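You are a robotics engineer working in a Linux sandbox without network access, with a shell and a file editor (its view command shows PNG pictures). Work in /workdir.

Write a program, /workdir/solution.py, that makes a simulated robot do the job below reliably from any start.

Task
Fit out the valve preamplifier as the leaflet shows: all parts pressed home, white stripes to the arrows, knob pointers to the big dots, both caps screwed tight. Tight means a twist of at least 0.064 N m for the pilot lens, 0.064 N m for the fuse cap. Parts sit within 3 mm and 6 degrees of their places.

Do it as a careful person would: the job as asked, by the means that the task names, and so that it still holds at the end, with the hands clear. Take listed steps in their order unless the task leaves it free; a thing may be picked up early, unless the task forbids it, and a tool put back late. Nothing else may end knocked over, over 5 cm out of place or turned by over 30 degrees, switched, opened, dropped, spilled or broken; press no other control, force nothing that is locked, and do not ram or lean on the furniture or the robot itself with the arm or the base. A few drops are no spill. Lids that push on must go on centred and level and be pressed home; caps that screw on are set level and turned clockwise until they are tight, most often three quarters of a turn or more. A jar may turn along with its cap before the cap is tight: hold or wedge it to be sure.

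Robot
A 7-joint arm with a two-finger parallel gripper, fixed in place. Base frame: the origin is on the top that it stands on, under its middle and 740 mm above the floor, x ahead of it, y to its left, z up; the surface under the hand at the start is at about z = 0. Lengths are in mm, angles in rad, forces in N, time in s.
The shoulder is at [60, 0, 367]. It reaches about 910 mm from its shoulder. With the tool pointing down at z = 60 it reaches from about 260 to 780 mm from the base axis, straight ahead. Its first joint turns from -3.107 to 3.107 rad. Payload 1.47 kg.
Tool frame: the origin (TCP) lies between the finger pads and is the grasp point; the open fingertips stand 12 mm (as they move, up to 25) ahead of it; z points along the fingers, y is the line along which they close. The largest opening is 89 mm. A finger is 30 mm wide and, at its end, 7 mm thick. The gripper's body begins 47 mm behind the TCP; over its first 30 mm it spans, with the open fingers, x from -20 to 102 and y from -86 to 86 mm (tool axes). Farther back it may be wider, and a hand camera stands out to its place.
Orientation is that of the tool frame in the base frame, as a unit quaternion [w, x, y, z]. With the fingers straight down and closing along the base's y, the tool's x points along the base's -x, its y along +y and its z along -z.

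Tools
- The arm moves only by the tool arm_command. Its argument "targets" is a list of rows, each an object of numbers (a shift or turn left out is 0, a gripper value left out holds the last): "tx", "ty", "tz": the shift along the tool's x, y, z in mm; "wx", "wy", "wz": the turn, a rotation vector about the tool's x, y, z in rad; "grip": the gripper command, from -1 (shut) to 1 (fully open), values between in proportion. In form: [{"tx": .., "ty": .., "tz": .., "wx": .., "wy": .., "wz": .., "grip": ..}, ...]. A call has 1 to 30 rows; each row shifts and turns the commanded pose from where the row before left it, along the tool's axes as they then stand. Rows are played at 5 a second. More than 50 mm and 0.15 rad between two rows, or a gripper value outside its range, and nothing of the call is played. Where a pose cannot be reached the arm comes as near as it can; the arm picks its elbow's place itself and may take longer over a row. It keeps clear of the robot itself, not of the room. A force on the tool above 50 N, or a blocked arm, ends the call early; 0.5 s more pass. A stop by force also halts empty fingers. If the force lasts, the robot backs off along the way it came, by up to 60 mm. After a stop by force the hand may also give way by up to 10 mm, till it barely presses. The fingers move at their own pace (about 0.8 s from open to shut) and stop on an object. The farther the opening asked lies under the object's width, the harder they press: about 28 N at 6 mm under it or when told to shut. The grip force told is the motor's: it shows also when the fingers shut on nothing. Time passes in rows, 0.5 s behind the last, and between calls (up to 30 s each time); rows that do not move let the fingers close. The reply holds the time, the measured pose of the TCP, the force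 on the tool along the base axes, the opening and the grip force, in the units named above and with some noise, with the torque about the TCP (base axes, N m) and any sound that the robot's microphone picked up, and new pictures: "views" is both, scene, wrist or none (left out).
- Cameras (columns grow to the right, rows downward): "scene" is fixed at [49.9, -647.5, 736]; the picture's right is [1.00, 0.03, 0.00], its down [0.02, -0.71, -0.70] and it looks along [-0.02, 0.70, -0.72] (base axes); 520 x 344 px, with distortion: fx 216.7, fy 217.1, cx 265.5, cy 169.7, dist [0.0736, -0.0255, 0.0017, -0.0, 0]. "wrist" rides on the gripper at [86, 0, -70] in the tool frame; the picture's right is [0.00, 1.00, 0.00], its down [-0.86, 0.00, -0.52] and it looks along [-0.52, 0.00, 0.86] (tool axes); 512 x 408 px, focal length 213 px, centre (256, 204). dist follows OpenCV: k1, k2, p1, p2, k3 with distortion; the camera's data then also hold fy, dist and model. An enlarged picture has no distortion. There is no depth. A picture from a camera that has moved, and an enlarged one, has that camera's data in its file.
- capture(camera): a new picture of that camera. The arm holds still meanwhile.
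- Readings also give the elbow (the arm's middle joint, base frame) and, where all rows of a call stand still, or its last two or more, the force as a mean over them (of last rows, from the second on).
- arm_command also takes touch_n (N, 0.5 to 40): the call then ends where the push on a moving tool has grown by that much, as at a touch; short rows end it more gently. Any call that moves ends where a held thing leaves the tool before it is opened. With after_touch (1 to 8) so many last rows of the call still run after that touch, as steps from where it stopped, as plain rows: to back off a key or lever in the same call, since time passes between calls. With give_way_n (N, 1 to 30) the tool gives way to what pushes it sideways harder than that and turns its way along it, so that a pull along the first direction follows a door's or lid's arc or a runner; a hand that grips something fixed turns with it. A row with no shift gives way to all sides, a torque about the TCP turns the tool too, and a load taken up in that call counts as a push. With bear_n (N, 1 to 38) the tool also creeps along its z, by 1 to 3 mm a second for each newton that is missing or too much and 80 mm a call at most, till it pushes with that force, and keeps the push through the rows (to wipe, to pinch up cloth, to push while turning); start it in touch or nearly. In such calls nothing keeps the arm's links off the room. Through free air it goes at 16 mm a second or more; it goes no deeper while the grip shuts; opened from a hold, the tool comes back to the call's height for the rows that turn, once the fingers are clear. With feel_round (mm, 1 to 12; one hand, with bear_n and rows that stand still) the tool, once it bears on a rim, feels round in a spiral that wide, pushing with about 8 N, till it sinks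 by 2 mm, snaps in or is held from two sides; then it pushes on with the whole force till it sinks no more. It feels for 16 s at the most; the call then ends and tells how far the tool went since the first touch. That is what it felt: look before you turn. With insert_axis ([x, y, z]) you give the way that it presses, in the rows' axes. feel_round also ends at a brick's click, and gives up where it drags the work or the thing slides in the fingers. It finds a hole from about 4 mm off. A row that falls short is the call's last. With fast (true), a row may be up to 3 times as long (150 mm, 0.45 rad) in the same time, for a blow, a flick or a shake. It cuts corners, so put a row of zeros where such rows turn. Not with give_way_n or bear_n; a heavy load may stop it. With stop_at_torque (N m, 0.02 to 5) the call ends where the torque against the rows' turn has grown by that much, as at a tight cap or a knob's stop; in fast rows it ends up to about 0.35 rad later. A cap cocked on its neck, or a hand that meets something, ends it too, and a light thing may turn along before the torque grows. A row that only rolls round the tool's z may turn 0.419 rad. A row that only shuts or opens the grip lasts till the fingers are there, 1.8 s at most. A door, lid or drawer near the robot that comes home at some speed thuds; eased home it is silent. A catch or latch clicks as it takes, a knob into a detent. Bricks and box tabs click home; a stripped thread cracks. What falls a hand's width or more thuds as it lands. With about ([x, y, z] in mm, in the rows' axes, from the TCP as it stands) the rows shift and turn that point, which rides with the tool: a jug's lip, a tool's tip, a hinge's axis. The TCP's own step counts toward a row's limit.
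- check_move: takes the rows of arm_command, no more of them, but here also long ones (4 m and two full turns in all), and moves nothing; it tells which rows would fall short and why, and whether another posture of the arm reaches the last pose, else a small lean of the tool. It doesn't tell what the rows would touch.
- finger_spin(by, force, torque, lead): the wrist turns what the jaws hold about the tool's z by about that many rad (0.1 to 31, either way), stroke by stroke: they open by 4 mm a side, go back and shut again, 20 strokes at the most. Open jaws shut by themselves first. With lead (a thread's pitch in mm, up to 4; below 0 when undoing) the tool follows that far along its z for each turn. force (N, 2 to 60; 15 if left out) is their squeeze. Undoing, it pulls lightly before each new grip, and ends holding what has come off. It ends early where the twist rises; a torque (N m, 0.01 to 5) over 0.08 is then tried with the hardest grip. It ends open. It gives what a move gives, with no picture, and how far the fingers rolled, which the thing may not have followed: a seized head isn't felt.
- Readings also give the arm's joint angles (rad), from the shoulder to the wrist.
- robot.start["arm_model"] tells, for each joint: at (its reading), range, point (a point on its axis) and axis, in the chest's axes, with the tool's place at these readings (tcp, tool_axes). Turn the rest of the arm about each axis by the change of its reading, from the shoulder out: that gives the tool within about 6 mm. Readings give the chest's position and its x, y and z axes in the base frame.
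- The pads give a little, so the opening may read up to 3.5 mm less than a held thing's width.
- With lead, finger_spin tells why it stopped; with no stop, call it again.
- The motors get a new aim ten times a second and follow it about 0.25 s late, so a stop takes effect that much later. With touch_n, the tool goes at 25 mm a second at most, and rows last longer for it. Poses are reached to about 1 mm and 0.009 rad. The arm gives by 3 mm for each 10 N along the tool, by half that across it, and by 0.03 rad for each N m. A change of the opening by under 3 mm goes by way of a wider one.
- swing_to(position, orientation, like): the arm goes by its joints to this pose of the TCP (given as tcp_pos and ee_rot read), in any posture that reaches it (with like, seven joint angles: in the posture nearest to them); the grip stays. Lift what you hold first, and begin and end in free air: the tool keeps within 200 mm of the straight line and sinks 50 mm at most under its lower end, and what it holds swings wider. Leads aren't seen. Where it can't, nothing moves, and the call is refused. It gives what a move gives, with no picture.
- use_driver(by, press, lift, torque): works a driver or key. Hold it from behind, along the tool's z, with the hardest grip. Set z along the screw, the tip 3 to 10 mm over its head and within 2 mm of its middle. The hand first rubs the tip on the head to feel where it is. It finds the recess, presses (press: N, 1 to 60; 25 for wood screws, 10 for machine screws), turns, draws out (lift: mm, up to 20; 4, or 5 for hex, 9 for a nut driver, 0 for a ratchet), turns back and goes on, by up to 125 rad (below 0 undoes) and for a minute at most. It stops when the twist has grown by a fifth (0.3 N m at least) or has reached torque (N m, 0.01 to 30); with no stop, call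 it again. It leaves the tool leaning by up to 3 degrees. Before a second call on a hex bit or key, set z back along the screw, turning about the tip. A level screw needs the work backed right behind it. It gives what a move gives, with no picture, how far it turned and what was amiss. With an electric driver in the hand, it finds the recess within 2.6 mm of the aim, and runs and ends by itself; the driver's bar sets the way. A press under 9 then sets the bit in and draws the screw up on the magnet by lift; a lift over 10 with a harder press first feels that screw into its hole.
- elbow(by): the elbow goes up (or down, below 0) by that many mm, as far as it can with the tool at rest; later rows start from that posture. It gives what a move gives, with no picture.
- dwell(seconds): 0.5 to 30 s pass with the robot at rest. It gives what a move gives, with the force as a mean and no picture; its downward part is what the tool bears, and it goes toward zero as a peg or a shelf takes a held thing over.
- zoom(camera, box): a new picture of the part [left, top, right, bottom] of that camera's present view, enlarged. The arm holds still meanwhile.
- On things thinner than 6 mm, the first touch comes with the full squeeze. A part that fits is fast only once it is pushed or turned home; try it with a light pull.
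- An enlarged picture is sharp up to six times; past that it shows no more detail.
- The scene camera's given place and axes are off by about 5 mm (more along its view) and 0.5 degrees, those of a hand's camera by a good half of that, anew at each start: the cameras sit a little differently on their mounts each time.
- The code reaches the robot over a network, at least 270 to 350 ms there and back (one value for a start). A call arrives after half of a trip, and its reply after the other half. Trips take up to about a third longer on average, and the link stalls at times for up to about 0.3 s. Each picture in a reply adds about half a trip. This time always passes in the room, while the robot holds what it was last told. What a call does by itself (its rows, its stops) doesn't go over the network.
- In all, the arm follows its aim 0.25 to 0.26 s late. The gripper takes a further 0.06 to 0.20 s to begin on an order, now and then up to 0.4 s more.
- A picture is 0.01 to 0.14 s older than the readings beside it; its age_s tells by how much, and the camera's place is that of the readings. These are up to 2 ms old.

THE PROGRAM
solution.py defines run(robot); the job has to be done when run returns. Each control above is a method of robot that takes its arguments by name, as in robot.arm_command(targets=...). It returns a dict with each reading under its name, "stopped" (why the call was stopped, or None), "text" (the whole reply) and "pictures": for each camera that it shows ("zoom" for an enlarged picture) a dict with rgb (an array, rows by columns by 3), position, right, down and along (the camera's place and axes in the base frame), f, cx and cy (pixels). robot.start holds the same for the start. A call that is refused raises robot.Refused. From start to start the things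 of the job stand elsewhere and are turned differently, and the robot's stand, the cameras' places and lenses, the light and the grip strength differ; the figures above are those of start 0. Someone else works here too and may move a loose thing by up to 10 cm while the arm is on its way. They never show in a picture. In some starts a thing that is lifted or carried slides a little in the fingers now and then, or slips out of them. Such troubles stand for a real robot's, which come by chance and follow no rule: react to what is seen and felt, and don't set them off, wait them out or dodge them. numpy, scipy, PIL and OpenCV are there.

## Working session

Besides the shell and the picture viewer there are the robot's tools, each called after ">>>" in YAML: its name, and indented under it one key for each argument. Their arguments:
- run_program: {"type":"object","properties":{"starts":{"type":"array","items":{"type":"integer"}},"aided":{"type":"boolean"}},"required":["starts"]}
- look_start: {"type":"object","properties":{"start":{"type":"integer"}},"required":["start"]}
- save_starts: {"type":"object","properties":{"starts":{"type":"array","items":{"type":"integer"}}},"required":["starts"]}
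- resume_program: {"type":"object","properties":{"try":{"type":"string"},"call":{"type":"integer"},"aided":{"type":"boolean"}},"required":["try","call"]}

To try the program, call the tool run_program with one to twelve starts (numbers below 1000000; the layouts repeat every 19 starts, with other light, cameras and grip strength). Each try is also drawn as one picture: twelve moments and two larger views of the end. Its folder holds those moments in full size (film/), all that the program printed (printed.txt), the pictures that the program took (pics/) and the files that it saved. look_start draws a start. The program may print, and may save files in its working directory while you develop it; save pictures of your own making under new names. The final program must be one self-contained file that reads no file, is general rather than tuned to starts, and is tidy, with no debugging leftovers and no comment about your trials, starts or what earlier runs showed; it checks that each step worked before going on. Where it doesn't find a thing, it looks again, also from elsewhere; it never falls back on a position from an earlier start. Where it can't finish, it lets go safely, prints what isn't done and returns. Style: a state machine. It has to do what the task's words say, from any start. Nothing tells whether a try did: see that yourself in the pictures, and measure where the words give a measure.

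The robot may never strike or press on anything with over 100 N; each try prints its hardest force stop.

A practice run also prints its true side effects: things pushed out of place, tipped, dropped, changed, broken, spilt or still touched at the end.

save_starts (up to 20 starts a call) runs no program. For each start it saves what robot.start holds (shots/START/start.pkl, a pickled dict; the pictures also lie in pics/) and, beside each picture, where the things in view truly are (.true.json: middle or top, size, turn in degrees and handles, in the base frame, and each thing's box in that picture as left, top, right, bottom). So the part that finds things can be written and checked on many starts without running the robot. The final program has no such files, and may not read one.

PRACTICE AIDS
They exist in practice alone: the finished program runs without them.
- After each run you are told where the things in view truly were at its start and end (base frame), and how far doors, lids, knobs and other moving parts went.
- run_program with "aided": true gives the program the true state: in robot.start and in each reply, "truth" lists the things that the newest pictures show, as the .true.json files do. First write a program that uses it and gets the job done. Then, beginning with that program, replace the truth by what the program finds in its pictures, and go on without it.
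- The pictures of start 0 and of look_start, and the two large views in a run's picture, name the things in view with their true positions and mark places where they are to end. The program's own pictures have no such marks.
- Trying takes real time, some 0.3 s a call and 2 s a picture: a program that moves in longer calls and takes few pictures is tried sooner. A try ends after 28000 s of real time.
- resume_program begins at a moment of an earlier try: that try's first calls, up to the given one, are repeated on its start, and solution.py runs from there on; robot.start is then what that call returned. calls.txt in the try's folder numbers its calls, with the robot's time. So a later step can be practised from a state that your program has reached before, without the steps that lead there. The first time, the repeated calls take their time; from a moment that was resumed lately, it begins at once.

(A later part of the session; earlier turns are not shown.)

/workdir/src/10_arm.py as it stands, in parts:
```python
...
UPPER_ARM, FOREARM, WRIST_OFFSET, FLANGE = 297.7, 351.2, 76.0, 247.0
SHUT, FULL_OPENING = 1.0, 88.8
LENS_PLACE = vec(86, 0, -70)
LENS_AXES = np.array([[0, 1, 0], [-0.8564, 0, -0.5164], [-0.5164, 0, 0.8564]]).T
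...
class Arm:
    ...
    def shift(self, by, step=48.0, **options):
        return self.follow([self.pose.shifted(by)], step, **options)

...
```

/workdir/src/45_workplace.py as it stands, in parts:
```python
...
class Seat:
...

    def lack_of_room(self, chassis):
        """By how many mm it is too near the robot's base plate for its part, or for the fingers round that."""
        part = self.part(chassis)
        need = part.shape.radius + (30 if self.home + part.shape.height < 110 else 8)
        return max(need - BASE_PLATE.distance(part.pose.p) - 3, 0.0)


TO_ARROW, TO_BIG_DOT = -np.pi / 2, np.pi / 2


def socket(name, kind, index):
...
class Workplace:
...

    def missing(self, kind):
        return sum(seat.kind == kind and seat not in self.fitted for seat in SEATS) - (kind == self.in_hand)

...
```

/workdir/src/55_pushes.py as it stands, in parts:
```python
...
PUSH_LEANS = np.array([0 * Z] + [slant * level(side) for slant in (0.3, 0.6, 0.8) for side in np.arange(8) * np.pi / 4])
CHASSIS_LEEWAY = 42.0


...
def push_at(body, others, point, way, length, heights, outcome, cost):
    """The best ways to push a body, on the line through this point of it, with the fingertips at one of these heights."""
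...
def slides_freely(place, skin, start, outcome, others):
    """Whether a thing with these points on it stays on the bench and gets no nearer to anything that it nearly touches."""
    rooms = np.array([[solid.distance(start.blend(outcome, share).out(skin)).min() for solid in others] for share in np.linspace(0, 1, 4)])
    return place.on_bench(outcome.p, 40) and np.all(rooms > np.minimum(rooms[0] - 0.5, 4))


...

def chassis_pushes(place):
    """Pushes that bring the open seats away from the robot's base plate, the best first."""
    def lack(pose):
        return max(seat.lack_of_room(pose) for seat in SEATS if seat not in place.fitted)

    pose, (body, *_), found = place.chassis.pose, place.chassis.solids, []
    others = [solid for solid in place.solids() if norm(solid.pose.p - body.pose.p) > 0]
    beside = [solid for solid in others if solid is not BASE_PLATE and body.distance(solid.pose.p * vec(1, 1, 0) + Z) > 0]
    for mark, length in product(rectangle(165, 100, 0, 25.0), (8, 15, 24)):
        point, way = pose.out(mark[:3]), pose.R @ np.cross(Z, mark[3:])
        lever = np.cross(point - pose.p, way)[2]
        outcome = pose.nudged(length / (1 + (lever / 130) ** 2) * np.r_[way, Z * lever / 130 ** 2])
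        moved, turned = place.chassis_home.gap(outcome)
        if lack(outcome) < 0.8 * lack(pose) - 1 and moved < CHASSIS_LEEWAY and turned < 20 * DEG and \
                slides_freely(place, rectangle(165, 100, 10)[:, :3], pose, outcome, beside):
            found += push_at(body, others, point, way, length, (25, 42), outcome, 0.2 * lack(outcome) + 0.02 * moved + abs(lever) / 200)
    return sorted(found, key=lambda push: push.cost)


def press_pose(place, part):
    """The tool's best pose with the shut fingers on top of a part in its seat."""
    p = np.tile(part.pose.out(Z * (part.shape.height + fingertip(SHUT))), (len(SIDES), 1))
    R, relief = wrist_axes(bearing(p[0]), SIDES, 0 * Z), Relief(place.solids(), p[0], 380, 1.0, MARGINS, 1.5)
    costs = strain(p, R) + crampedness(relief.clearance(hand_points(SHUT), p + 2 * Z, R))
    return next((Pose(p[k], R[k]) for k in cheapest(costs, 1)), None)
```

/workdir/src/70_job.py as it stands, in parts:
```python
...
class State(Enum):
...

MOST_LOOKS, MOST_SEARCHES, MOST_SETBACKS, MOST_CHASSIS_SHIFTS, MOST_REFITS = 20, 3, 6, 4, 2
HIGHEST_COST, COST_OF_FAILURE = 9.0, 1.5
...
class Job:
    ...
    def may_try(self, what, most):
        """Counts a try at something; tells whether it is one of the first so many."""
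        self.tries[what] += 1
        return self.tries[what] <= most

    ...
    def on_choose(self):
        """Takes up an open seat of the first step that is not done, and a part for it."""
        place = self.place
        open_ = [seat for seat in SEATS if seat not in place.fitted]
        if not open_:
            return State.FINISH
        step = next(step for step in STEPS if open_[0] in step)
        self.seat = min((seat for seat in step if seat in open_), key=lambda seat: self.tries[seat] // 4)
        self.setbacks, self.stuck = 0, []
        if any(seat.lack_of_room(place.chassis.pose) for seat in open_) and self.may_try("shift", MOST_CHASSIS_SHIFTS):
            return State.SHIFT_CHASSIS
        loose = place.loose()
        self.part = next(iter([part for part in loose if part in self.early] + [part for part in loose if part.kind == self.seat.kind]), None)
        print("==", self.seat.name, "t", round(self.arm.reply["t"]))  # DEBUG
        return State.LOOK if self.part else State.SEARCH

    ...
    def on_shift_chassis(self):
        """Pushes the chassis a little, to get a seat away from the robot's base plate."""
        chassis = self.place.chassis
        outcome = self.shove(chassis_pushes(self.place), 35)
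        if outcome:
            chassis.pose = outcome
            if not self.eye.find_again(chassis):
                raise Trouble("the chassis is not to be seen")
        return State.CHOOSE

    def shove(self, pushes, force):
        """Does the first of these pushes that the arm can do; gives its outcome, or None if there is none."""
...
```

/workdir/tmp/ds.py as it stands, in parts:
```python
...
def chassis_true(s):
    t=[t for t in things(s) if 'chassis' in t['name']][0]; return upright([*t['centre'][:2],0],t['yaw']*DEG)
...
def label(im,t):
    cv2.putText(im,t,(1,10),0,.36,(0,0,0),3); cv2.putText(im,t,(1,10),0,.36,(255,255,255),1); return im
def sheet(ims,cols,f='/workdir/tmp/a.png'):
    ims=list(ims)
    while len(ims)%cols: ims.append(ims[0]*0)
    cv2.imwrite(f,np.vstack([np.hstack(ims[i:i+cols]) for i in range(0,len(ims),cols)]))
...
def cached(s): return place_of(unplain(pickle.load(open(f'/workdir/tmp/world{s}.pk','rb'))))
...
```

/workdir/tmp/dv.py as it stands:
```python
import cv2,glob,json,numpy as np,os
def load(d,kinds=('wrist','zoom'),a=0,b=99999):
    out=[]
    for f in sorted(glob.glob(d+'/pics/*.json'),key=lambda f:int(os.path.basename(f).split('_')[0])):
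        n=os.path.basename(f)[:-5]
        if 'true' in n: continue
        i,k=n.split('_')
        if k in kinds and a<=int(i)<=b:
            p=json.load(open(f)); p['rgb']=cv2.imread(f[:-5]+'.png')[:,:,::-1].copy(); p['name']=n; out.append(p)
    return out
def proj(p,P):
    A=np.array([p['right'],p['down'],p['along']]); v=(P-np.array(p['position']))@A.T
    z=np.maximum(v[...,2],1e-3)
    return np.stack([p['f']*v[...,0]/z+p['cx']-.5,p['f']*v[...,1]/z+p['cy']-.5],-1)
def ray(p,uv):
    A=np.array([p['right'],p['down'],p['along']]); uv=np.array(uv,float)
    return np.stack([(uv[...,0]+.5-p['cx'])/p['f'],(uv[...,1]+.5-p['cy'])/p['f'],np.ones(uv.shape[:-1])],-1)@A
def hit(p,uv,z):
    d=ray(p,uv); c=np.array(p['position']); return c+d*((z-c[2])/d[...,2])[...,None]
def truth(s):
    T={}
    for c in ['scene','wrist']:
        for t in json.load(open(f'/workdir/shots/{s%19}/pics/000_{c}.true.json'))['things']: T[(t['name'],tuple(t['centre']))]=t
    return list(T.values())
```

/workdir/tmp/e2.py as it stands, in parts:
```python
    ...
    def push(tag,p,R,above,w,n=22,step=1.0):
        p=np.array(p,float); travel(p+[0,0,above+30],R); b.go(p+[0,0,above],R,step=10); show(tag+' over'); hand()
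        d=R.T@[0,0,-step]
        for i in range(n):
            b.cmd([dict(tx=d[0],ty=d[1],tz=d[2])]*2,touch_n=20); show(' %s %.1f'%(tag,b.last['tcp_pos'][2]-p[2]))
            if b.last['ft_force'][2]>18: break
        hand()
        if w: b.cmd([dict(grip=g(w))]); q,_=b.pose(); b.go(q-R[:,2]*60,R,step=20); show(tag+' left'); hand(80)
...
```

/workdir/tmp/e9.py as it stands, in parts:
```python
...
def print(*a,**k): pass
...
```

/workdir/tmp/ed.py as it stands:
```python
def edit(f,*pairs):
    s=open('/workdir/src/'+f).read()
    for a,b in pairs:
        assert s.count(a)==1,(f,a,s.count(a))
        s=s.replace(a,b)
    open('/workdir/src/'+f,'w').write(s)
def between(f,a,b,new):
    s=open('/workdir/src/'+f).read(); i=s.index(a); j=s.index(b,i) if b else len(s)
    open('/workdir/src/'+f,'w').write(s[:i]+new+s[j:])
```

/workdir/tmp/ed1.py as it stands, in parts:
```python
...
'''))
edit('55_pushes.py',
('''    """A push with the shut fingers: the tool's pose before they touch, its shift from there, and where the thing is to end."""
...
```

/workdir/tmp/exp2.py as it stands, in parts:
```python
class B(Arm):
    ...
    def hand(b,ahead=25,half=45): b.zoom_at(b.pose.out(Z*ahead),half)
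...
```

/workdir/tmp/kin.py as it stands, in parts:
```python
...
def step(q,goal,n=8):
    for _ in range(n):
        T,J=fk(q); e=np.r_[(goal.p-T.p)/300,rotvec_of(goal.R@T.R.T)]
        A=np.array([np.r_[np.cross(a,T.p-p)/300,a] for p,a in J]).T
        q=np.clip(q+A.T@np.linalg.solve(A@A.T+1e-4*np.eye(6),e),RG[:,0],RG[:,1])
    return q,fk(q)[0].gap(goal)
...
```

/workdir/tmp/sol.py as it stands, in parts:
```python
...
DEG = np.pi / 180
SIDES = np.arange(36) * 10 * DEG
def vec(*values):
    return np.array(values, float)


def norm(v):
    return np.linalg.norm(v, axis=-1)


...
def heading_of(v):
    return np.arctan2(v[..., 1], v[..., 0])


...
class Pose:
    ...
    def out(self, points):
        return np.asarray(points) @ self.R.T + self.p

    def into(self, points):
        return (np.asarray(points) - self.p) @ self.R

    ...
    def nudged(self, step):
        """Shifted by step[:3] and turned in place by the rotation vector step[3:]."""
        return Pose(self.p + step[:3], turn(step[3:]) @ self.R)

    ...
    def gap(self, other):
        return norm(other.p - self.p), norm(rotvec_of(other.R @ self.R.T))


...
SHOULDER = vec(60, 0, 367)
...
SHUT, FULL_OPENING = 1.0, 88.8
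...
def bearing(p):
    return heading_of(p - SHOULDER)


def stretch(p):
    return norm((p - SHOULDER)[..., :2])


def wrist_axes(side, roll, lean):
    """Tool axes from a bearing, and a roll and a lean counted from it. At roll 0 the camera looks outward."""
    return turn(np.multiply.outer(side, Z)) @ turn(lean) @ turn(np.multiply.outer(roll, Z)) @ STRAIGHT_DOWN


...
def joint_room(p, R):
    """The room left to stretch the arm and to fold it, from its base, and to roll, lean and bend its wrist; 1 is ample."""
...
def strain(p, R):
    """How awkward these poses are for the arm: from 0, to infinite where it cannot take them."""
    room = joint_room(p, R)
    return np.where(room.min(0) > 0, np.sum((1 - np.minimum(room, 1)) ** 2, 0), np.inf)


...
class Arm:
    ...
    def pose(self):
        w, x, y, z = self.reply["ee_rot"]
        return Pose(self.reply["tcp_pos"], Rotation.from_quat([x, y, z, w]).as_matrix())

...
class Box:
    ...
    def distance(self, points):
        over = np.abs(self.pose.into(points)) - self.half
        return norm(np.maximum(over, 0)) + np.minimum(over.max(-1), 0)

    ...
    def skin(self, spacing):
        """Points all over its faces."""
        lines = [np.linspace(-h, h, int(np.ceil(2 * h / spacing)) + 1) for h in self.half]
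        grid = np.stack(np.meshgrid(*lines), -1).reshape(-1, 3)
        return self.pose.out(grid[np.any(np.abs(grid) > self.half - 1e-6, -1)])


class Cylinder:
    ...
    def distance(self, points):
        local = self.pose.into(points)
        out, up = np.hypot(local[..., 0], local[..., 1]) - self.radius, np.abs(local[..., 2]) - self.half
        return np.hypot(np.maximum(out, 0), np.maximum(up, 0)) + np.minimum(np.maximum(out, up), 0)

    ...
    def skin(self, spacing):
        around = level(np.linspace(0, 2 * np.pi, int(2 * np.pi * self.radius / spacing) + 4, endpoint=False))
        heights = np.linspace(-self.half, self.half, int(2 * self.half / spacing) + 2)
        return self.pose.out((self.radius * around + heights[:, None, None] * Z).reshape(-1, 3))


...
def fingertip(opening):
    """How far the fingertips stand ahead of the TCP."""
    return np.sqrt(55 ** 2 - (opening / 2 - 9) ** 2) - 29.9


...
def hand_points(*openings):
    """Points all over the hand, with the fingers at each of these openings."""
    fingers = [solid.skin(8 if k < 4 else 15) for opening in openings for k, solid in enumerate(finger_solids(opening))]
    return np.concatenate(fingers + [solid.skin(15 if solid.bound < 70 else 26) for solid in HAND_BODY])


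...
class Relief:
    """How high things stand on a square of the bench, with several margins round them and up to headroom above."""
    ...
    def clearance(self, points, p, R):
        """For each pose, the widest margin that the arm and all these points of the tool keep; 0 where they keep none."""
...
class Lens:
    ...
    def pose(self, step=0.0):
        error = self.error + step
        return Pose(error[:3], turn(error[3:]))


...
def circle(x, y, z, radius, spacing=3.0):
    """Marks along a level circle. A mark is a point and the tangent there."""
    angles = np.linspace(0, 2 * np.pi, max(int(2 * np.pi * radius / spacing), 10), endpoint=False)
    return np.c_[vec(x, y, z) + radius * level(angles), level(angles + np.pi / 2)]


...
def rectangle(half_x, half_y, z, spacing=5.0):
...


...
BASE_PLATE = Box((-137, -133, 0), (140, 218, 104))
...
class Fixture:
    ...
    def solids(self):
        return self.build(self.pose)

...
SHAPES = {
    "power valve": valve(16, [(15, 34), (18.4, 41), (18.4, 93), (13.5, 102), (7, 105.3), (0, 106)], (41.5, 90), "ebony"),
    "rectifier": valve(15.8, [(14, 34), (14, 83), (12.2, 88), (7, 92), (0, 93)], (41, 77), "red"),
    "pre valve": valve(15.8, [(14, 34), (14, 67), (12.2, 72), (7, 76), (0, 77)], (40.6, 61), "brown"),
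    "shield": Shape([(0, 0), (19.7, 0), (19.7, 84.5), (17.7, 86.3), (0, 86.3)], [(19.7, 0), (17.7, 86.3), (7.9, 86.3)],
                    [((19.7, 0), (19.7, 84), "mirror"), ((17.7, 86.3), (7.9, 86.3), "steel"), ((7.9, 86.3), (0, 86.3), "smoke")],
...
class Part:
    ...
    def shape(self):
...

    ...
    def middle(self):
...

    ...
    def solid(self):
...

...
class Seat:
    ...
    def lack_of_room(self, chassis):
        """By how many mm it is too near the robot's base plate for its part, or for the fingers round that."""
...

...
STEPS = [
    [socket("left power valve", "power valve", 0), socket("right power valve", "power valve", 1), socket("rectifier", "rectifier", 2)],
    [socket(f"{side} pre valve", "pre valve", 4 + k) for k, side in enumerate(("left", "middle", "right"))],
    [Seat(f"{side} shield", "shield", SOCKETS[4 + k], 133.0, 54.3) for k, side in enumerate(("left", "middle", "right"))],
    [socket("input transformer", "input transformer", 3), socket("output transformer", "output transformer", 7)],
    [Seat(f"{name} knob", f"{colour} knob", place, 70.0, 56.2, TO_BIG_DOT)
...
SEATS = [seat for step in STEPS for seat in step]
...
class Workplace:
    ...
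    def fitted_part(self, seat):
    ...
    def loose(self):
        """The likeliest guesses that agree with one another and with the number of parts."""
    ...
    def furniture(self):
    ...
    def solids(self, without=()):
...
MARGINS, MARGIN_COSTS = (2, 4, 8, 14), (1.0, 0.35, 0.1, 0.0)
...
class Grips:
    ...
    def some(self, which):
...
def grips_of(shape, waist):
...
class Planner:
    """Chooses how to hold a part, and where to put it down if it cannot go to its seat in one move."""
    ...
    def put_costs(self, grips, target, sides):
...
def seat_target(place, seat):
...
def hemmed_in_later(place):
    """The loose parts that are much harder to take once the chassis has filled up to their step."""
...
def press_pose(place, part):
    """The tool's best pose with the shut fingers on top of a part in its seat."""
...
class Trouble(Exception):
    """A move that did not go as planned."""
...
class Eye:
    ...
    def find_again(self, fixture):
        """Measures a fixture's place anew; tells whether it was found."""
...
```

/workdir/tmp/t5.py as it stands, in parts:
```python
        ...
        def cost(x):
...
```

```bash
cd /workdir; export OMP_NUM_THREADS=1 OPENBLAS_NUM_THREADS=1; cat > tmp/t46.py <<'EOF'
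from ds import *
for s in map(int,sys.argv[1:]):
    w=cached(s); w.chassis_home=w.chassis.pose; t0=time.time()
    e=hemmed_in_later(w); t1=time.time()-t0
    bad=[]
    for seat in SEATS:
        w.fitted.append(seat)
        if not seat.screwed and press_pose(w,w.fitted_part(seat)) is None: bad.append(seat.name)
    print(s,'early',[(p.kind,p.middle.round().tolist()) for p in e],'%.0fs'%t1,'lack %.0f'%max(x.lack_of_room(w.chassis.pose) for x in SEATS),'no press',bad,flush=True)
EOF
(python3 tmp/t46.py 19 20 21 22 23 24 25 26 27 > tmp/o.txt &  python3 tmp/t46.py 28 29 30 31 32 33 34 35 36 37; wait; cat tmp/o.txt)
```

```text
28 early [] 54s lack 0 no press ['fuse']
29 early [] 35s lack 0 no press []
30 early [] 30s lack 0 no press ['fuse']
31 early [] 27s lack 0 no press ['level knob', 'fuse']
32 early [] 26s lack 0 no press []
33 early [] 37s lack 0 no press []
34 early [] 22s lack 0 no press []
35 early [] 30s lack 0 no press []
36 early [] 25s lack 0 no press []
37 early [] 24s lack 0 no press []
19 early [] 46s lack 0 no press []
20 early [] 27s lack 0 no press []
21 early [] 28s lack 0 no press []
22 early [] 31s lack 0 no press []
23 early [] 22s lack 0 no press []
24 early [] 27s lack 0 no press []
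25 early [] 25s lack 34 no press ['gain knob', 'bulb']
26 early [] 23s lack 0 no press []
27 early [] 21s lack 0 no press []
```

```bash
cd /workdir; export OMP_NUM_THREADS=1 OPENBLAS_NUM_THREADS=1; cat > tmp/t47.py <<'EOF'
from ds import *
for s,name in ((28,'fuse'),(30,'fuse'),(31,'fuse'),(31,'level knob'),(25,'bulb')):
    w=cached(s)
    for seat in SEATS:
        w.fitted.append(seat)
        if seat.name==name: break
    part=w.fitted_part(seat)
    p = np.tile(part.pose.out(Z * (part.shape.height + fingertip(SHUT))), (len(SIDES), 1))
    R, relief = wrist_axes(bearing(p[0]), SIDES, 0 * Z), Relief(w.solids(), p[0], 380, 1.0, MARGINS, 1.5)
    print(s,name,p[0],stretch(p[0]),strain(p,R).round(1),relief.clearance(hand_points(SHUT), p + 2 * Z, R),joint_room(p,R)[:,18])
EOF
python3 tmp/t47.py; for s in 57 58 59 63 65; do echo "#### $s"; tail -14 runs/021_start$s/debug.txt | cut -c1-170; done
```

```text
28 fuse [ 200.   -141.    110.44] 198.69826370655582 [inf inf inf inf inf inf inf inf inf inf inf inf inf inf inf inf inf inf inf inf inf inf inf inf inf inf inf inf inf inf inf inf inf inf inf inf] [0. 0. 0. 0. 0. 0. 0. 0. 0. 0. 0. 0. 0. 0. 0. 0. 0. 0. 0. 0. 0. 0. 0. 0. 0. 0. 0. 0. 0. 0. 0. 0. 0. 0. 0. 0.] [10.46 -0.24  0.57  4.65  1.39  0.91]
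30 fuse [184.03 166.69 110.44] 207.77061390265007 [inf inf inf inf inf inf inf inf inf inf inf inf inf inf inf inf inf inf inf inf inf inf inf inf inf inf inf inf inf inf inf inf inf inf inf inf] [14. 14. 14. 14. 14. 14. 14. 14. 14. 14. 14. 14. 14. 14. 14. 14. 14. 14. 14. 14. 14. 14. 14. 14. 14. 14. 14. 14. 14. 14. 14. 14. 14. 14. 14. 14.] [10.28 -0.06  0.76  4.65  1.39  0.9 ]
31 fuse [208.    55.   110.44] 157.8892016573648 [inf inf inf inf inf inf inf inf inf inf inf inf inf inf inf inf inf inf inf inf inf inf inf inf inf inf inf inf inf inf inf inf inf inf inf inf] [0. 0. 0. 0. 0. 0. 0. 0. 0. 0. 0. 0. 0. 0. 0. 0. 0. 0. 0. 0. 0. 0. 0. 0. 0. 0. 0. 0. 0. 0. 0. 0. 0. 0. 0. 0.] [11.27 -1.05 -0.24  4.65  1.39  1.05]
31 level knob [208.   109.   100.94] 183.8069639594757 [inf inf inf inf inf inf inf inf inf inf inf inf inf inf inf inf inf inf inf inf inf inf inf inf inf inf inf inf inf inf inf inf inf inf inf inf] [2. 2. 2. 2. 2. 2. 2. 2. 2. 2. 2. 2. 2. 2. 2. 2. 2. 2. 2. 2. 2. 2. 2. 2. 2. 2. 2. 2. 2. 2. 2. 2. 2. 2. 2. 2.] [10.73 -0.51  0.28  4.65  1.39  0.85]
25 bulb [ 69.68 228.16 106.94] 228.36236568051217 [inf inf inf 0.9 0.6 0.4 0.4 0.4 0.4 0.4 0.4 0.4 0.4 0.4 0.4 0.4 0.4 0.4 0.4 0.4 0.4 0.4 0.4 0.4 0.4 0.4 0.4 0.4 0.4 0.4 0.4 0.4 0.6 0.9 inf inf] [0. 0. 0. 0. 0. 0. 0. 0. 0. 0. 0. 0. 0. 0. 0. 0. 0. 0. 0. 0. 0. 0. 0. 0. 0. 0. 0. 0. 0. 0. 0. 0. 0. 0. 0. 0.] [9.86 0.36 1.17 4.65 1.39 0.86]
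#### 57
 no plan; takes 1
== right power valve t 686
 study power valve [854.2 274.4  18.3] [-0.04 -1.    0.01] merit 0.37 share 0.76 mark 0.40 views 3 TRUE[-0.2  0.6  0.7] tilt 90/89
 straighten [0.068, 0.904, 0.363, 1.457, -0.187, 0.517, -0.405] -> [0.41, -0.335, -0.024, 2.168, -0.007, 1.311, -0.422]
 no plan; takes 0
== right power valve t 710
 study power valve [853.9 274.6  18.8] [-0.04 -1.    0.02] merit 0.37 share 0.73 mark 0.34 views 2 TRUE[0.1 0.4 0.2] tilt 90/89
 straighten [-0.007, 1.089, 0.332, 1.154, 0.524, 0.545, 0.29] -> [0.251, -0.333, 0.028, 2.168, 0.007, 1.309, 0.876]
 no plan; takes 1
== right power valve t 732
 study power valve [853.9 274.6  18.8] [-0.04 -1.    0.01] merit 0.37 share 0.75 mark 0.34 views 3 TRUE[0.1 0.4 0.2] tilt 90/89
 straighten [0.066, 0.902, 0.36, 1.461, -0.176, 0.518, -0.414] -> [0.407, -0.337, -0.026, 2.171, -0.009, 1.304, -0.419]
 no plan; takes 1
Not done: right power valve, left pre valve, middle pre valve, right pre valve, left shield, middle shield, right shield, input transformer, output transformer, gain knob
#### 58
 no plan; takes 0
== fuse t 1178
 study fuse [142.9 166.1  -0.6] [ 0.02 -1.   -0.04] merit 0.28 share 0.20 mark 1.00 views 2 TRUE[  8.1 -38.1  16.6] tilt 0/92
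 seek fuse [143. 165.  20.] 130 [([143.0, 167.0, -1.0], 0.22), ([144.0, 40.0, 2.0], 0.21), ([142.0, 55.0, 107.0], 0.2), ([173.0, 130.0, 14.0], 0.18)]
== fuse t 1196
 study fuse [147.  32.   5.] [-0.32  0.86 -0.4 ] merit 0.26 share 0.30 mark 1.00 views 2 TRUE[ 4. 96. 11.] tilt 0/113
 seek fuse [144.  33.  20.] 130 [([169.0, 117.0, 2.0], 0.23), ([175.0, 128.0, 5.0], 0.23), ([168.0, 108.0, 4.0], 0.21), ([166.0, 103.0, 4.0], 0.2)]
== fuse t 1218
 study fuse [171.1 131.4  18.9] [-0.25 -0.96  0.1 ] merit 0.19 share 0.26 mark 1.00 views 2 TRUE[-20.1  -3.4  -2.9] tilt 0/84
 seek fuse [169. 117.  20.] 130 [([144.0, 172.0, 2.0], 0.22), ([144.0, 177.0, 3.0], 0.22), ([177.0, 240.0, 60.0], 0.19), ([97.0, 219.0, 106.0], 0.17)]
== fuse t 1241
 study fuse [172.  130.1  -0. ] [ 0.04  0.97 -0.24] merit 0.25 share 0.19 mark 1.00 views 2 TRUE[-21.   -2.1  16. ] tilt 0/104
 seek fuse [175. 128.  20.] 130 [([221.0, 224.0, 4.0], 0.24), ([217.0, 223.0, 5.0], 0.24), ([143.0, 173.0, 1.0], 0.21), ([201.0, 223.0, 5.0], 0.21)]
Not done: fuse, pilot lens, fuse cap
#### 59
 straighten [0.241, 0.333, 0.988, 2.801, -0.194, -0.047, -1.684] -> [1.415, -0.335, 0.037, 2.169, 0.009, 1.307, -1.168]
 plan 1.3 [ 28. 499.   0.] slant 0 gap 7.0 w 23.0
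 still there: share 0.85 moved [ 0.8 -0.1  0. ]
 take miss [-0.5 -1.1 -1.1] width 23.0 force [0.3 1.  0.7] 28.0
 in hand: 0.74/0.74 [1. 0. 0.]  share 0.60 moved [ 0. -0.  0.] 0.0 
 trim [-0.3  0.2] [-0.3  0.2] [-0.3  0.2] [-0.3  0.2] [-0.3  0.2] put [ 0.4  1.1 -0.1] [ 0.3 -0.7  0.1] False
== fuse cap t 1884
 study fuse cap [ 27.5 500.   12.1] [-0.  0.  1.] merit 0.68 share 0.64 mark 1.00 views 2 
 plan 1.3 [ 28. 499.   0.] slant 0 gap 7.0 w 23.0
 still there: share 0.81 moved [-0.1 -0.5  0. ]
 take miss [-0.   0.4  0.3] width 22.3 force [ 0.5 -0.6 -0.4] 27.7
 in hand: 0.82/0.82 [0. 0. 0.]  share 0.60 moved [-0.1 -0.  -0.1] 0.1 
 trim [0.5 0.4] [-0.3  0.4] [ 1. -1.] [-0.3  0.7] [-0.2  0.7] put [-0.7 -0.3  0.3] [-0.5  0.7 -0.2] False
Not done: fuse cap
#### 63
 study black knob [ 531.  -167.8   10.1] [-0.  0.  1.] merit 0.49 share 0.68 mark 0.87 views 2 TRUE[-247.   382.8   55.9] tilt 0/0 yaw -20.1
 plan 1.2 [ 532. -167.    0.] slant 0 gap 7.0 w 22
 still there: share 0.69 moved [-0.1 -0.1  0. ]
 take miss [ 0.2  0.  -0.2] width 21.5 force [-0.3 -0.1  0.1] 27.8
 in hand: 0.75/0.75 [0. 0. 0.]  share 0.72 moved [0. 0. 0.] 0.0 TRUE[-248.   382.1   36.2] tilt 0/0 yaw -141.6
 trim [-0.  -0.1] [-0.  -0.1] [-0.  -0.1] [-0.  -0.1] [-0.  -0.1] put [ 0.2 -0.3 -0.4] [-0.1 -0.4  0.7] False
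== gain knob t 1570
 study black knob [ 531.5 -168.2   10.2] [-0. -0.  1.] merit 0.49 share 0.65 mark 0.87 views 2 TRUE[-247.5  383.2   55.8] tilt 0/0 yaw -141.4
 plan 1.2 [ 532. -167.    0.] slant 0 gap 7.0 w 22
 still there: share 0.74 moved [ 0.2 -0.1 -0. ]
 take miss [-0.5  0.4 -0.1] width 21.7 force [-0.5  0.  -0.5] 27.9
 in hand: 0.72/0.72 [ 0.    0.   -0.05]  share 0.69 moved [-0.3 -0.  -0.2] 0.1 TRUE[-248.4  381.3   35.3] tilt 0/0 yaw -135.2
 trim [0.8 0.1] [-0.6  0. ] [ 0.4 -0.2] [-0.5  0.2] [ 0.6 -0.1] put [-0.1 -0.1  0.4] [-0.2 -0.5  0. ] False
Not done: gain knob, bulb, fuse, pilot lens, fuse cap
#### 65
 no plan; takes 0
== fuse t 2243
 study fuse [ 436.5 -295.5  110.1] [0.71 0.7  0.04] merit 0.27 share 0.54 mark 1.00 views 2 TRUE[  58.5 -100.5  -94.1] tilt 0/87
 straighten [-0.611, -0.038, -0.503, 2.621, 1.26, 0.651, -1.553] -> [-0.85, -0.339, -0.038, 2.171, -0.012, 1.306, -0.241]
 no plan; takes 0
== fuse t 2255
 study fuse [ 431.9 -299.2  109.8] [-0.71 -0.71  0.03] merit 0.28 share 0.56 mark 1.00 views 2 TRUE[ 63.1 -96.8 -93.8] tilt 0/89
 straighten [-0.874, -0.195, 0.574, 2.712, -1.189, 0.543, 0.941] -> [-0.51, -0.337, 0.005, 2.171, 0.005, 1.306, -0.314]
 no plan; takes 0
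== fuse t 2268
 study fuse [ 436.6 -295.9  113. ] [0.71 0.68 0.15] merit 0.27 share 0.45 mark 1.00 views 2 TRUE[  58.4 -100.1  -97. ] tilt 0/81
 straighten [-0.62, -0.049, -0.531, 2.639, 1.257, 0.646, -1.557] -> [-0.897, -0.333, -0.026, 2.166, -0.007, 1.309, -0.241]
 no plan; takes 0
Not done: fuse, pilot lens, fuse cap
```

```bash
cd /workdir; export OMP_NUM_THREADS=1 OPENBLAS_NUM_THREADS=1; cat > tmp/t48.py <<'EOF'
from ds import *
for s in map(int,sys.argv[1:]):
    w=cached(s); w.guesses=[]; T=chassis_true(s); out=[]
    for seat in SEATS:
        part=w.fitted_part(seat); P=Planner(w,part); t=seat_target(w,seat)
        c=min((P.put_costs(g,t,SIDES[::3])+g.cost[:,None]).min() for g in [(lambda g:g.some(np.argsort(g.cost)[:60]))(grips_of(part.shape,x)) for x in part.shape.waists[:1]])
        if c>1.5: out.append('%s %.1f r%.0f d%.0f'%(seat.name,c,stretch(part.pose.p),BASE_PLATE.distance(part.pose.p)))
        w.fitted.append(seat)
    r=[stretch(w.fitted_part(x).pose.p) for x in SEATS]
    print(s-19,w.chassis.pose.p[:2].round(),'%.0f'%(heading_of(w.chassis.pose.R[:,0])/DEG),'true',T.p[:2],'%.0f'%(heading_of(T.R[:,0])/DEG),'r %.0f..%.0f'%(min(r),max(r)),out,flush=True)
EOF
(python3 tmp/t48.py 19 20 21 22 23 24 25 26 27 > tmp/o.txt &  python3 tmp/t48.py 28 29 30 31 32 33 34 35 36 37 > tmp/o2.txt; wait; cat tmp/o.txt tmp/o2.txt); cat tmp/kin.py
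```

```text
0 [437. 162.] 137 true [437. 162.] 137 r 345..535 ['bulb inf r535 d441', 'pilot lens inf r535 d441']
1 [275. 390.] -90 true [275. 390.] -90 r 295..591 ['bulb inf r545 d314', 'pilot lens inf r545 d314']
2 [255. 355.] -92 true [255. 355.] -92 r 254..550 ['bulb inf r510 d279', 'pilot lens inf r510 d279']
3 [ 488. -177.] 180 true [ 488. -177.] 180 r 313..608 ['bulb inf r574 d483', 'pilot lens inf r574 d483']
4 [275. 390.] -90 true [275. 390.] -90 r 295..591 ['bulb inf r545 d314', 'pilot lens inf r545 d314']
5 [ 390. -275.] 180 true [ 390. -275.] 180 r 285..573 ['bulb inf r509 d392', 'pilot lens inf r509 d392']
6 [208. 288.] -3 true [208. 288.] -3 r 228..398 ['gain knob inf r234 d7', 'bulb inf r228 d10', 'pilot lens inf r228 d10']
7 [286. 336.] -90 true [286. 336.] -90 r 256..550 ['bulb inf r497 d265', 'pilot lens inf r497 d265']
8 [ 462. -146.] -135 true [ 462. -146.] -135 r 324..551 ['bulb inf r450 d370', 'pilot lens inf r450 d370']
9 [ 335. -208.] 180 true [ 335. -208.] 180 r 199..489 ['bulb inf r434 d330', 'fuse inf r199 d61', 'pilot lens inf r434 d330', 'fuse cap inf r199 d61']
10 [386. 128.] -43 true [386. 128.] -43 r 249..425 ['bulb inf r249 d102', 'pilot lens inf r249 d102']
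11 [258. 298.] -93 true [258. 298.] -93 r 208..503 ['bulb inf r458 d226', 'fuse inf r208 d44', 'pilot lens inf r458 d226', 'fuse cap inf r208 d44']
12 [275. 190.] -90 true [275. 190.] -90 r 158..426 ['bulb inf r357 d127', 'fuse inf r158 d68', 'pilot lens inf r357 d127', 'fuse cap inf r158 d68']
13 [275. 340.] -90 true [275. 340.] -90 r 253..547 ['bulb inf r498 d266', 'pilot lens inf r498 d266']
14 [275. 390.] -90 true [275. 390.] -90 r 295..591 ['bulb inf r545 d314', 'pilot lens inf r545 d314']
15 [ 390. -275.] 180 true [ 390. -275.] 180 r 285..573 ['bulb inf r509 d392', 'pilot lens inf r509 d392']
16 [470.  81.] -135 true [470.  81.] -135 r 269..563 ['bulb inf r510 d378', 'pilot lens inf r510 d378']
17 [138. 377.] 13 true [138. 377.] 13 r 284..457 ['bulb inf r284 d63', 'pilot lens inf r284 d63']
18 [415. 163.] -44 true [415. 163.] -44 r 297..458 ['bulb inf r297 d131', 'pilot lens inf r297 d131']
from ds import *
M=pickle.load(open('/workdir/shots/0/start.pkl','rb'))['arm_model']
AT,PT,AX,RG=(np.array(M[k]) for k in ('at','point','axis','range')); PT=PT+Z*367; AX=unit(AX)
def fk(q):
    T=Pose(); J=[]
    for k in range(7):
        J.append((T.out(PT[k]),T.R@AX[k])); R=turn(AX[k]*(q[k]-AT[k])); T=T@Pose(PT[k]-R@PT[k],R)
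    return T@Pose(np.array(M['tcp'])+Z*367,np.diag([-1.,1,-1])),J
def step(q,goal,n=8):
    for _ in range(n):
        T,J=fk(q); e=np.r_[(goal.p-T.p)/300,rotvec_of(goal.R@T.R.T)]
        A=np.array([np.r_[np.cross(a,T.p-p)/300,a] for p,a in J]).T
        q=np.clip(q+A.T@np.linalg.solve(A@A.T+1e-4*np.eye(6),e),RG[:,0],RG[:,1])
    return q,fk(q)[0].gap(goal)
if __name__=='__main__':
    r=np.random.default_rng(0); n=0
    while n<25:
        q=np.array([r.uniform(-1,1),r.uniform(-.5,1.7),0,r.uniform(0,3.1),r.uniform(-1.5,1.5),r.uniform(-.3,2.5),r.uniform(-3,3)]); T,J=fk(q)
        if not(0<T.p[2]<300 and T.R[2,2]<-.4): continue
        n+=1; m=joint_room(T.p,T.R); sp=norm(J[4][0]-SHOULDER)
        print(q[[1,3,4,5,6]],'r %.0f'%stretch(T.p),'span %.0f %.0f'%(sp,m[1]*50+135),'bend %.2f %.2f'%(np.sin(q[5]),m[3]*.3+.25),'roll %.2f %.2f %.2f'%(np.pi-abs(q[6]),m[4]*.6+.35,np.pi-abs(wrist_parts(T.p,T.R)[0]-np.pi)))
```

```bash
cd /workdir; export OMP_NUM_THREADS=1 OPENBLAS_NUM_THREADS=1; cat > tmp/t49.py <<'EOF'
from ds import *
for s in map(int,sys.argv[1:]):
    w=cached(s); out=[]
    for part in w.loose():
        last = max(k for k, step in enumerate(STEPS) if any(seat.kind == part.kind for seat in step))
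        fitted = [w.fitted_part(seat).solid for step in STEPS[:last + 1] for seat in step]
        later = Planner(w, part, w.furniture() + fitted).take_cost
        if later>1.6:
            out.append('%s %s %s r%.0f now %.1f later %.1f'%(part.kind,part.middle.round(),'up' if part.stands else 'ly',stretch(part.middle),Planner(w, part, w.furniture()).take_cost,later))
    print(s-19,out,flush=True)
EOF
(python3 tmp/t49.py 19 20 21 22 23 24 25 26 27 > tmp/o.txt &  python3 tmp/t49.py 28 29 30 31 32 33 34 35 36 37 > tmp/o2.txt; wait; cat tmp/o.txt tmp/o2.txt)
```

```text
0 ['pre valve [800. 371.  14.] ly r828 now 2.1 later 2.1', 'power valve [855. 275.  18.] ly r841 now 3.9 later 3.9']
1 ['fuse [152. 128.  16.] up r158 now 3.6 later 3.6']
2 []
3 []
4 ['power valve [441. 711.  18.] ly r807 now 1.7 later 1.9']
5 ['rectifier [ 725. -490.   15.] ly r826 now 1.6 later 1.9']
6 []
7 ['power valve [284. 752.  19.] ly r785 now 1.8 later 1.8', 'fuse [157.  66.  16.] up r118 now 2.1 later 2.1']
8 ['fuse cap [ 839. -105.   12.] up r786 now 3.1 later 3.6']
9 ['power valve [ 737. -293.   15.] ly r738 now inf later inf']
10 []
11 ['fuse [162.  46.  16.] up r112 now 1.8 later 1.8']
12 ['power valve [150. 399.  16.] ly r409 now 1.8 later 1.8']
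13 ['power valve [442. 430.  18.] ly r575 now 1.4 later 2.3']
14 []
15 ['power valve [ 695. -399.   18.] ly r750 now 1.9 later 1.9']
16 ['power valve [739. 180.  18.] ly r702 now 1.6 later 1.6']
17 ['power valve [267. 559.  20.] ly r596 now 2.2 later 2.2']
18 ['pre valve [803. 308.  16.] ly r804 now 1.7 later 1.7']
```

```bash
cd /workdir/tmp; python3 - <<'EOF'
from ed import *
between('45_workplace.py','    def lack_of_room(self, chassis):','\n\nTO_ARROW','''    def lack_of_room(self, chassis):
        """By how many mm it is too near the robot: for its part, for the fingers round that, or for an upright hand."""
        foot, shape = chassis.out((*self.place, self.home)), SHAPES[self.kind]
        need = shape.radius + (27 if self.home + shape.height < 110 else 5)
        return max(need - BASE_PLATE.distance(foot), (NEAREST_UPRIGHT - stretch(foot)) * self.screwed, 0.0)
''')
edit('10_arm.py',("SHUT, FULL_OPENING = 1.0, 88.8\n","NEAREST_UPRIGHT = 224.0\nSHUT, FULL_OPENING = 1.0, 88.8\n"))
edit('45_workplace.py',('''    def missing(self, kind):''','''    def lack_of_room(self, chassis):
        return max(seat.lack_of_room(chassis) for seat in SEATS if seat not in self.fitted)

    def missing(self, kind):'''))
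between('55_pushes.py','def chassis_pushes(place):','\n\ndef press_pose','''def chassis_pushes(place):
    """Pushes that bring the open seats farther from the robot and leave the chassis near its place, the best first."""
    def fault(pose):
        used = np.divide(place.chassis_home.gap(pose), CHASSIS_LEEWAY)
        return place.lack_of_room(pose) + 8 * np.sum(used ** 2) if used.max() < 1 else np.inf

    pose, body, found = place.chassis.pose, place.chassis.solids[0], []
    others = [solid for solid in place.solids() if norm(solid.pose.p - body.pose.p) > 0]
    beside = [solid for solid in others if solid is not BASE_PLATE and body.distance(solid.pose.p * vec(1, 1, 0) + Z) > 0]
    for mark, length in product(rectangle(165, 100, 0, 25.0), (8, 15, 24, 36)):
        point, way = pose.out(mark[:3]), pose.R @ np.cross(Z, mark[3:])
        lever = np.cross(point - pose.p, way)[2]
        outcome = pose.nudged(length / (1 + (lever / CHASSIS_GYRATION) ** 2) * np.r_[way, Z * lever / CHASSIS_GYRATION ** 2])
        gain = fault(pose) - fault(outcome)
        if gain > 0.5 and slides_freely(place, rectangle(165, 100, 10)[:, :3], pose, outcome, beside):
            found += push_at(body, others, point, way, length, (25, 42), outcome, 0.1 * length - 0.3 * gain)
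    return sorted(found, key=lambda push: push.cost)
''')
edit('55_pushes.py',("CHASSIS_LEEWAY = 42.0\n","CHASSIS_LEEWAY, CHASSIS_GYRATION = (42.0, 22 * DEG), 130.0\n"))
edit('70_job.py',
('''        if any(seat.lack_of_room(place.chassis.pose) for seat in open_) and self.may_try("shift", MOST_CHASSIS_SHIFTS):
''','''        if place.lack_of_room(place.chassis.pose) > 2 and self.may_try((step[0], "shift"), 1):
'''),
('''        """Pushes the chassis a little, to get a seat away from the robot's base plate."""
        chassis = self.place.chassis
        outcome = self.shove(chassis_pushes(self.place), 35)
        if outcome:
            chassis.pose = outcome
            if not self.eye.find_again(chassis):
                raise Trouble("the chassis is not to be seen")
        return State.CHOOSE
''','''        """Pushes the chassis a little, as a seat is too near the robot."""
        place, chassis = self.place, self.place.chassis
        outcome = self.shove(chassis_pushes(place), 35)
        if outcome is None:
            return State.CHOOSE
        chassis.pose = outcome
        if not self.eye.find_again(chassis):
            raise Trouble("the chassis is not to be seen")
        print(" lack %.1f" % place.lack_of_room(chassis.pose), place.chassis_home.gap(chassis.pose))  # DEBUG
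        return State.SHIFT_CHASSIS if place.lack_of_room(chassis.pose) > 2 and self.may_try("shift", MOST_CHASSIS_SHIFTS) else State.CHOOSE
'''),
("MOST_REFITS = 20, 3, 6, 4, 2","MOST_REFITS = 20, 3, 6, 6, 2"))
EOF
cd ..; sh tmp/mk.sh tmp/dbg.py; export OMP_NUM_THREADS=1 OPENBLAS_NUM_THREADS=1; cat > tmp/t50.py <<'EOF'
from ds import *
for s in map(int,sys.argv[1:]):
    w=cached(s); w.chassis_home=w.chassis.pose
    for k in range(8):
        if w.lack_of_room(w.chassis.pose)<=2: break
        t0=time.time(); P=chassis_pushes(w)
        if not P: print(s,'none, lack',w.lack_of_room(w.chassis.pose)); break
        p=P[0]; l0=w.lack_of_room(w.chassis.pose); loc=w.chassis.pose.into(p.start.p); w.chassis.pose=p.outcome; g=w.chassis_home.gap(p.outcome)
        print(s-19,len(P),'%.1f'%p.cost,p.start.p.round(),loc.round(),p.shift.round(),p.start.R[:,2].round(2),'lack %.0f->%.0f'%(l0,w.lack_of_room(p.outcome)),'moved %.0f %.0f'%(g[0],g[1]/DEG),'%.0fs'%(time.time()-t0),flush=True)
EOF
(python3 tmp/t50.py 25 28 > tmp/o.txt &  python3 tmp/t50.py 30 31 > tmp/o2.txt; wait; cat tmp/o.txt tmp/o2.txt)
```

```text
6 116 -2.1 [185. 170.  65.] [ -17. -119.   65.] [ 1. 20.  0.] [-0.29 -0.07 -0.96] lack 34->18 moved 15 1 18s
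6 63 0.5 [252. 182.  65.] [  52. -117.   65.] [ 1. 13.  0.] [-0.2  -0.21 -0.96] lack 18->12 moved 22 0 13s
6 6 1.2 [397. 289.  48.] [189. -11.  48.] [-13.   1.   0.] [-0.3   0.01 -0.96] lack 12->12 moved 23 0 3s
25 none, lack 11.608161135423977
9 160 -2.1 [295. -87.  48.] [  40. -121.   48.] [ -0. -29.   0.] [-0.28 -0.1  -0.96] lack 25->6 moved 21 3 19s
9 101 0.0 [ 241. -115.   48.] [  87. -120.   48.] [  1. -13.   0.] [-0.29 -0.04 -0.96] lack 6->-0 moved 26 5 16s
11 122 -0.9 [267. 101.  45.] [196.  19.  45.] [ 1. 20.  0.] [-0.31  0.47 -0.83] lack 16->4 moved 15 1 15s
11 48 0.4 [141. 365.  49.] [ -47. -120.   49.] [13. -1.  0.] [ 0.  0. -1.] lack 4->0 moved 17 1 10s
12 51 -0.4 [154. 244.  48.] [ -54. -121.   48.] [29.  0.  0.] [ 0.1  -0.28 -0.96] lack 66->52 moved 21 3 13s
12 22 1.1 [275.   2.  65.] [189. -10.  65.] [ 1. 13.  0.] [-0.04  0.29 -0.96] lack 52->49 moved 23 4 9s
12 14 1.2 [231. 387.  49.] [-185.  -78.   49.] [ -1. -13.   0.] [ 0.  0. -1.] lack 49->49 moved 21 2 8s
12 19 1.1 [225. 379.  49.] [-185.  -78.   49.] [ -0. -13.   0.] [ 0.  0. -1.] lack 49->48 moved 21 1 8s
12 14 1.3 [282.   5.  65.] [181. -12.  65.] [ 0. 13.  0.] [ 0.03 -0.29 -0.96] lack 48->46 moved 22 1 8s
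12 16 1.3 [283.   6.  65.] [189. -10.  65.] [ 0. 13.  0.] [-0.04  0.29 -0.96] lack 46->44 moved 24 1 8s
12 9 1.3 [305.   9.  65.] [192.  12.  65.] [ 0. 13.  0.] [-0.04  0.29 -0.96] lack 44->40 moved 29 1 9s
31 none, lack 40.161434873787954
```

```bash
cd /workdir; export OMP_NUM_THREADS=1 OPENBLAS_NUM_THREADS=1; grep -n "def topview" -A22 tmp/t26.py; cat > tmp/t51.py <<'EOF'
from ds import *
def top(w,c=(250,200),half=420,px=560):
    im=np.full((px,px,3),235,np.uint8); k=px/2/half
    f=lambda p:np.c_[px/2-(p[:,1]-c[1])*k,px/2-(p[:,0]-c[0])*k].round().astype(np.int32)
    for so in sorted(w.solids(),key=lambda so:so.skin(999 if isinstance(so,Box) else 8)[:,2].max()):
        sk=so.skin(999 if isinstance(so,Box) else 6); h=sk[:,2].max(); g=int(max(220-h*1.3,30))
        hull=cv2.convexHull(f(sk)); cv2.fillConvexPoly(im,hull,(g,g,min(g+40,255))); cv2.polylines(im,[hull],True,(0,0,0))
    for p in w.loose(): cv2.putText(im,p.kind[:9],tuple(map(int,f(p.middle[None])[0])),0,.35,(255,0,0))
    cv2.circle(im,tuple(map(int,f(SHOULDER[None])[0])),int(224*k),(0,160,0))
    return im
if __name__=='__main__': sheet([label(top(cached(int(s))),s) for s in sys.argv[1:]],2)
EOF
python3 tmp/t51.py 25 31
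```

```text
9:def topview(w,f='/workdir/tmp/a.png',mid=vec(400,0,0),half=800,cell=2.0):
10-    r=Relief(w.solids(),mid,half,cell,(0,)); h=r.layers[0].reshape(r.count,-1); im=cv2.applyColorMap(np.clip(h*1.6,0,255).astype(np.uint8),cv2.COLORMAP_JET)
11-    im[(w.chart.at(w.bench,np.stack(np.meshgrid(*(r.corner[k]+cell*np.arange(r.count) for k in (0,1)),[0]),-1)[:,:,0])<.5)&(h==0)]=0
12-    for q in w.loose():
13-        u=((q.pose.p[:2]-r.corner)/cell).astype(int); cv2.circle(im,tuple(map(int,u)),3,(255,255,255),-1)
14-    cv2.circle(im,tuple(map(int,(SHOULDER[:2]-r.corner)/cell)),int(717/cell),(255,255,255),1)
15-    im=np.ascontiguousarray(im[::-1]); cv2.imwrite(f,im); return im
16-def near(w,xy): return min(w.loose(),key=lambda p:norm(p.middle[:2]-xy))
```

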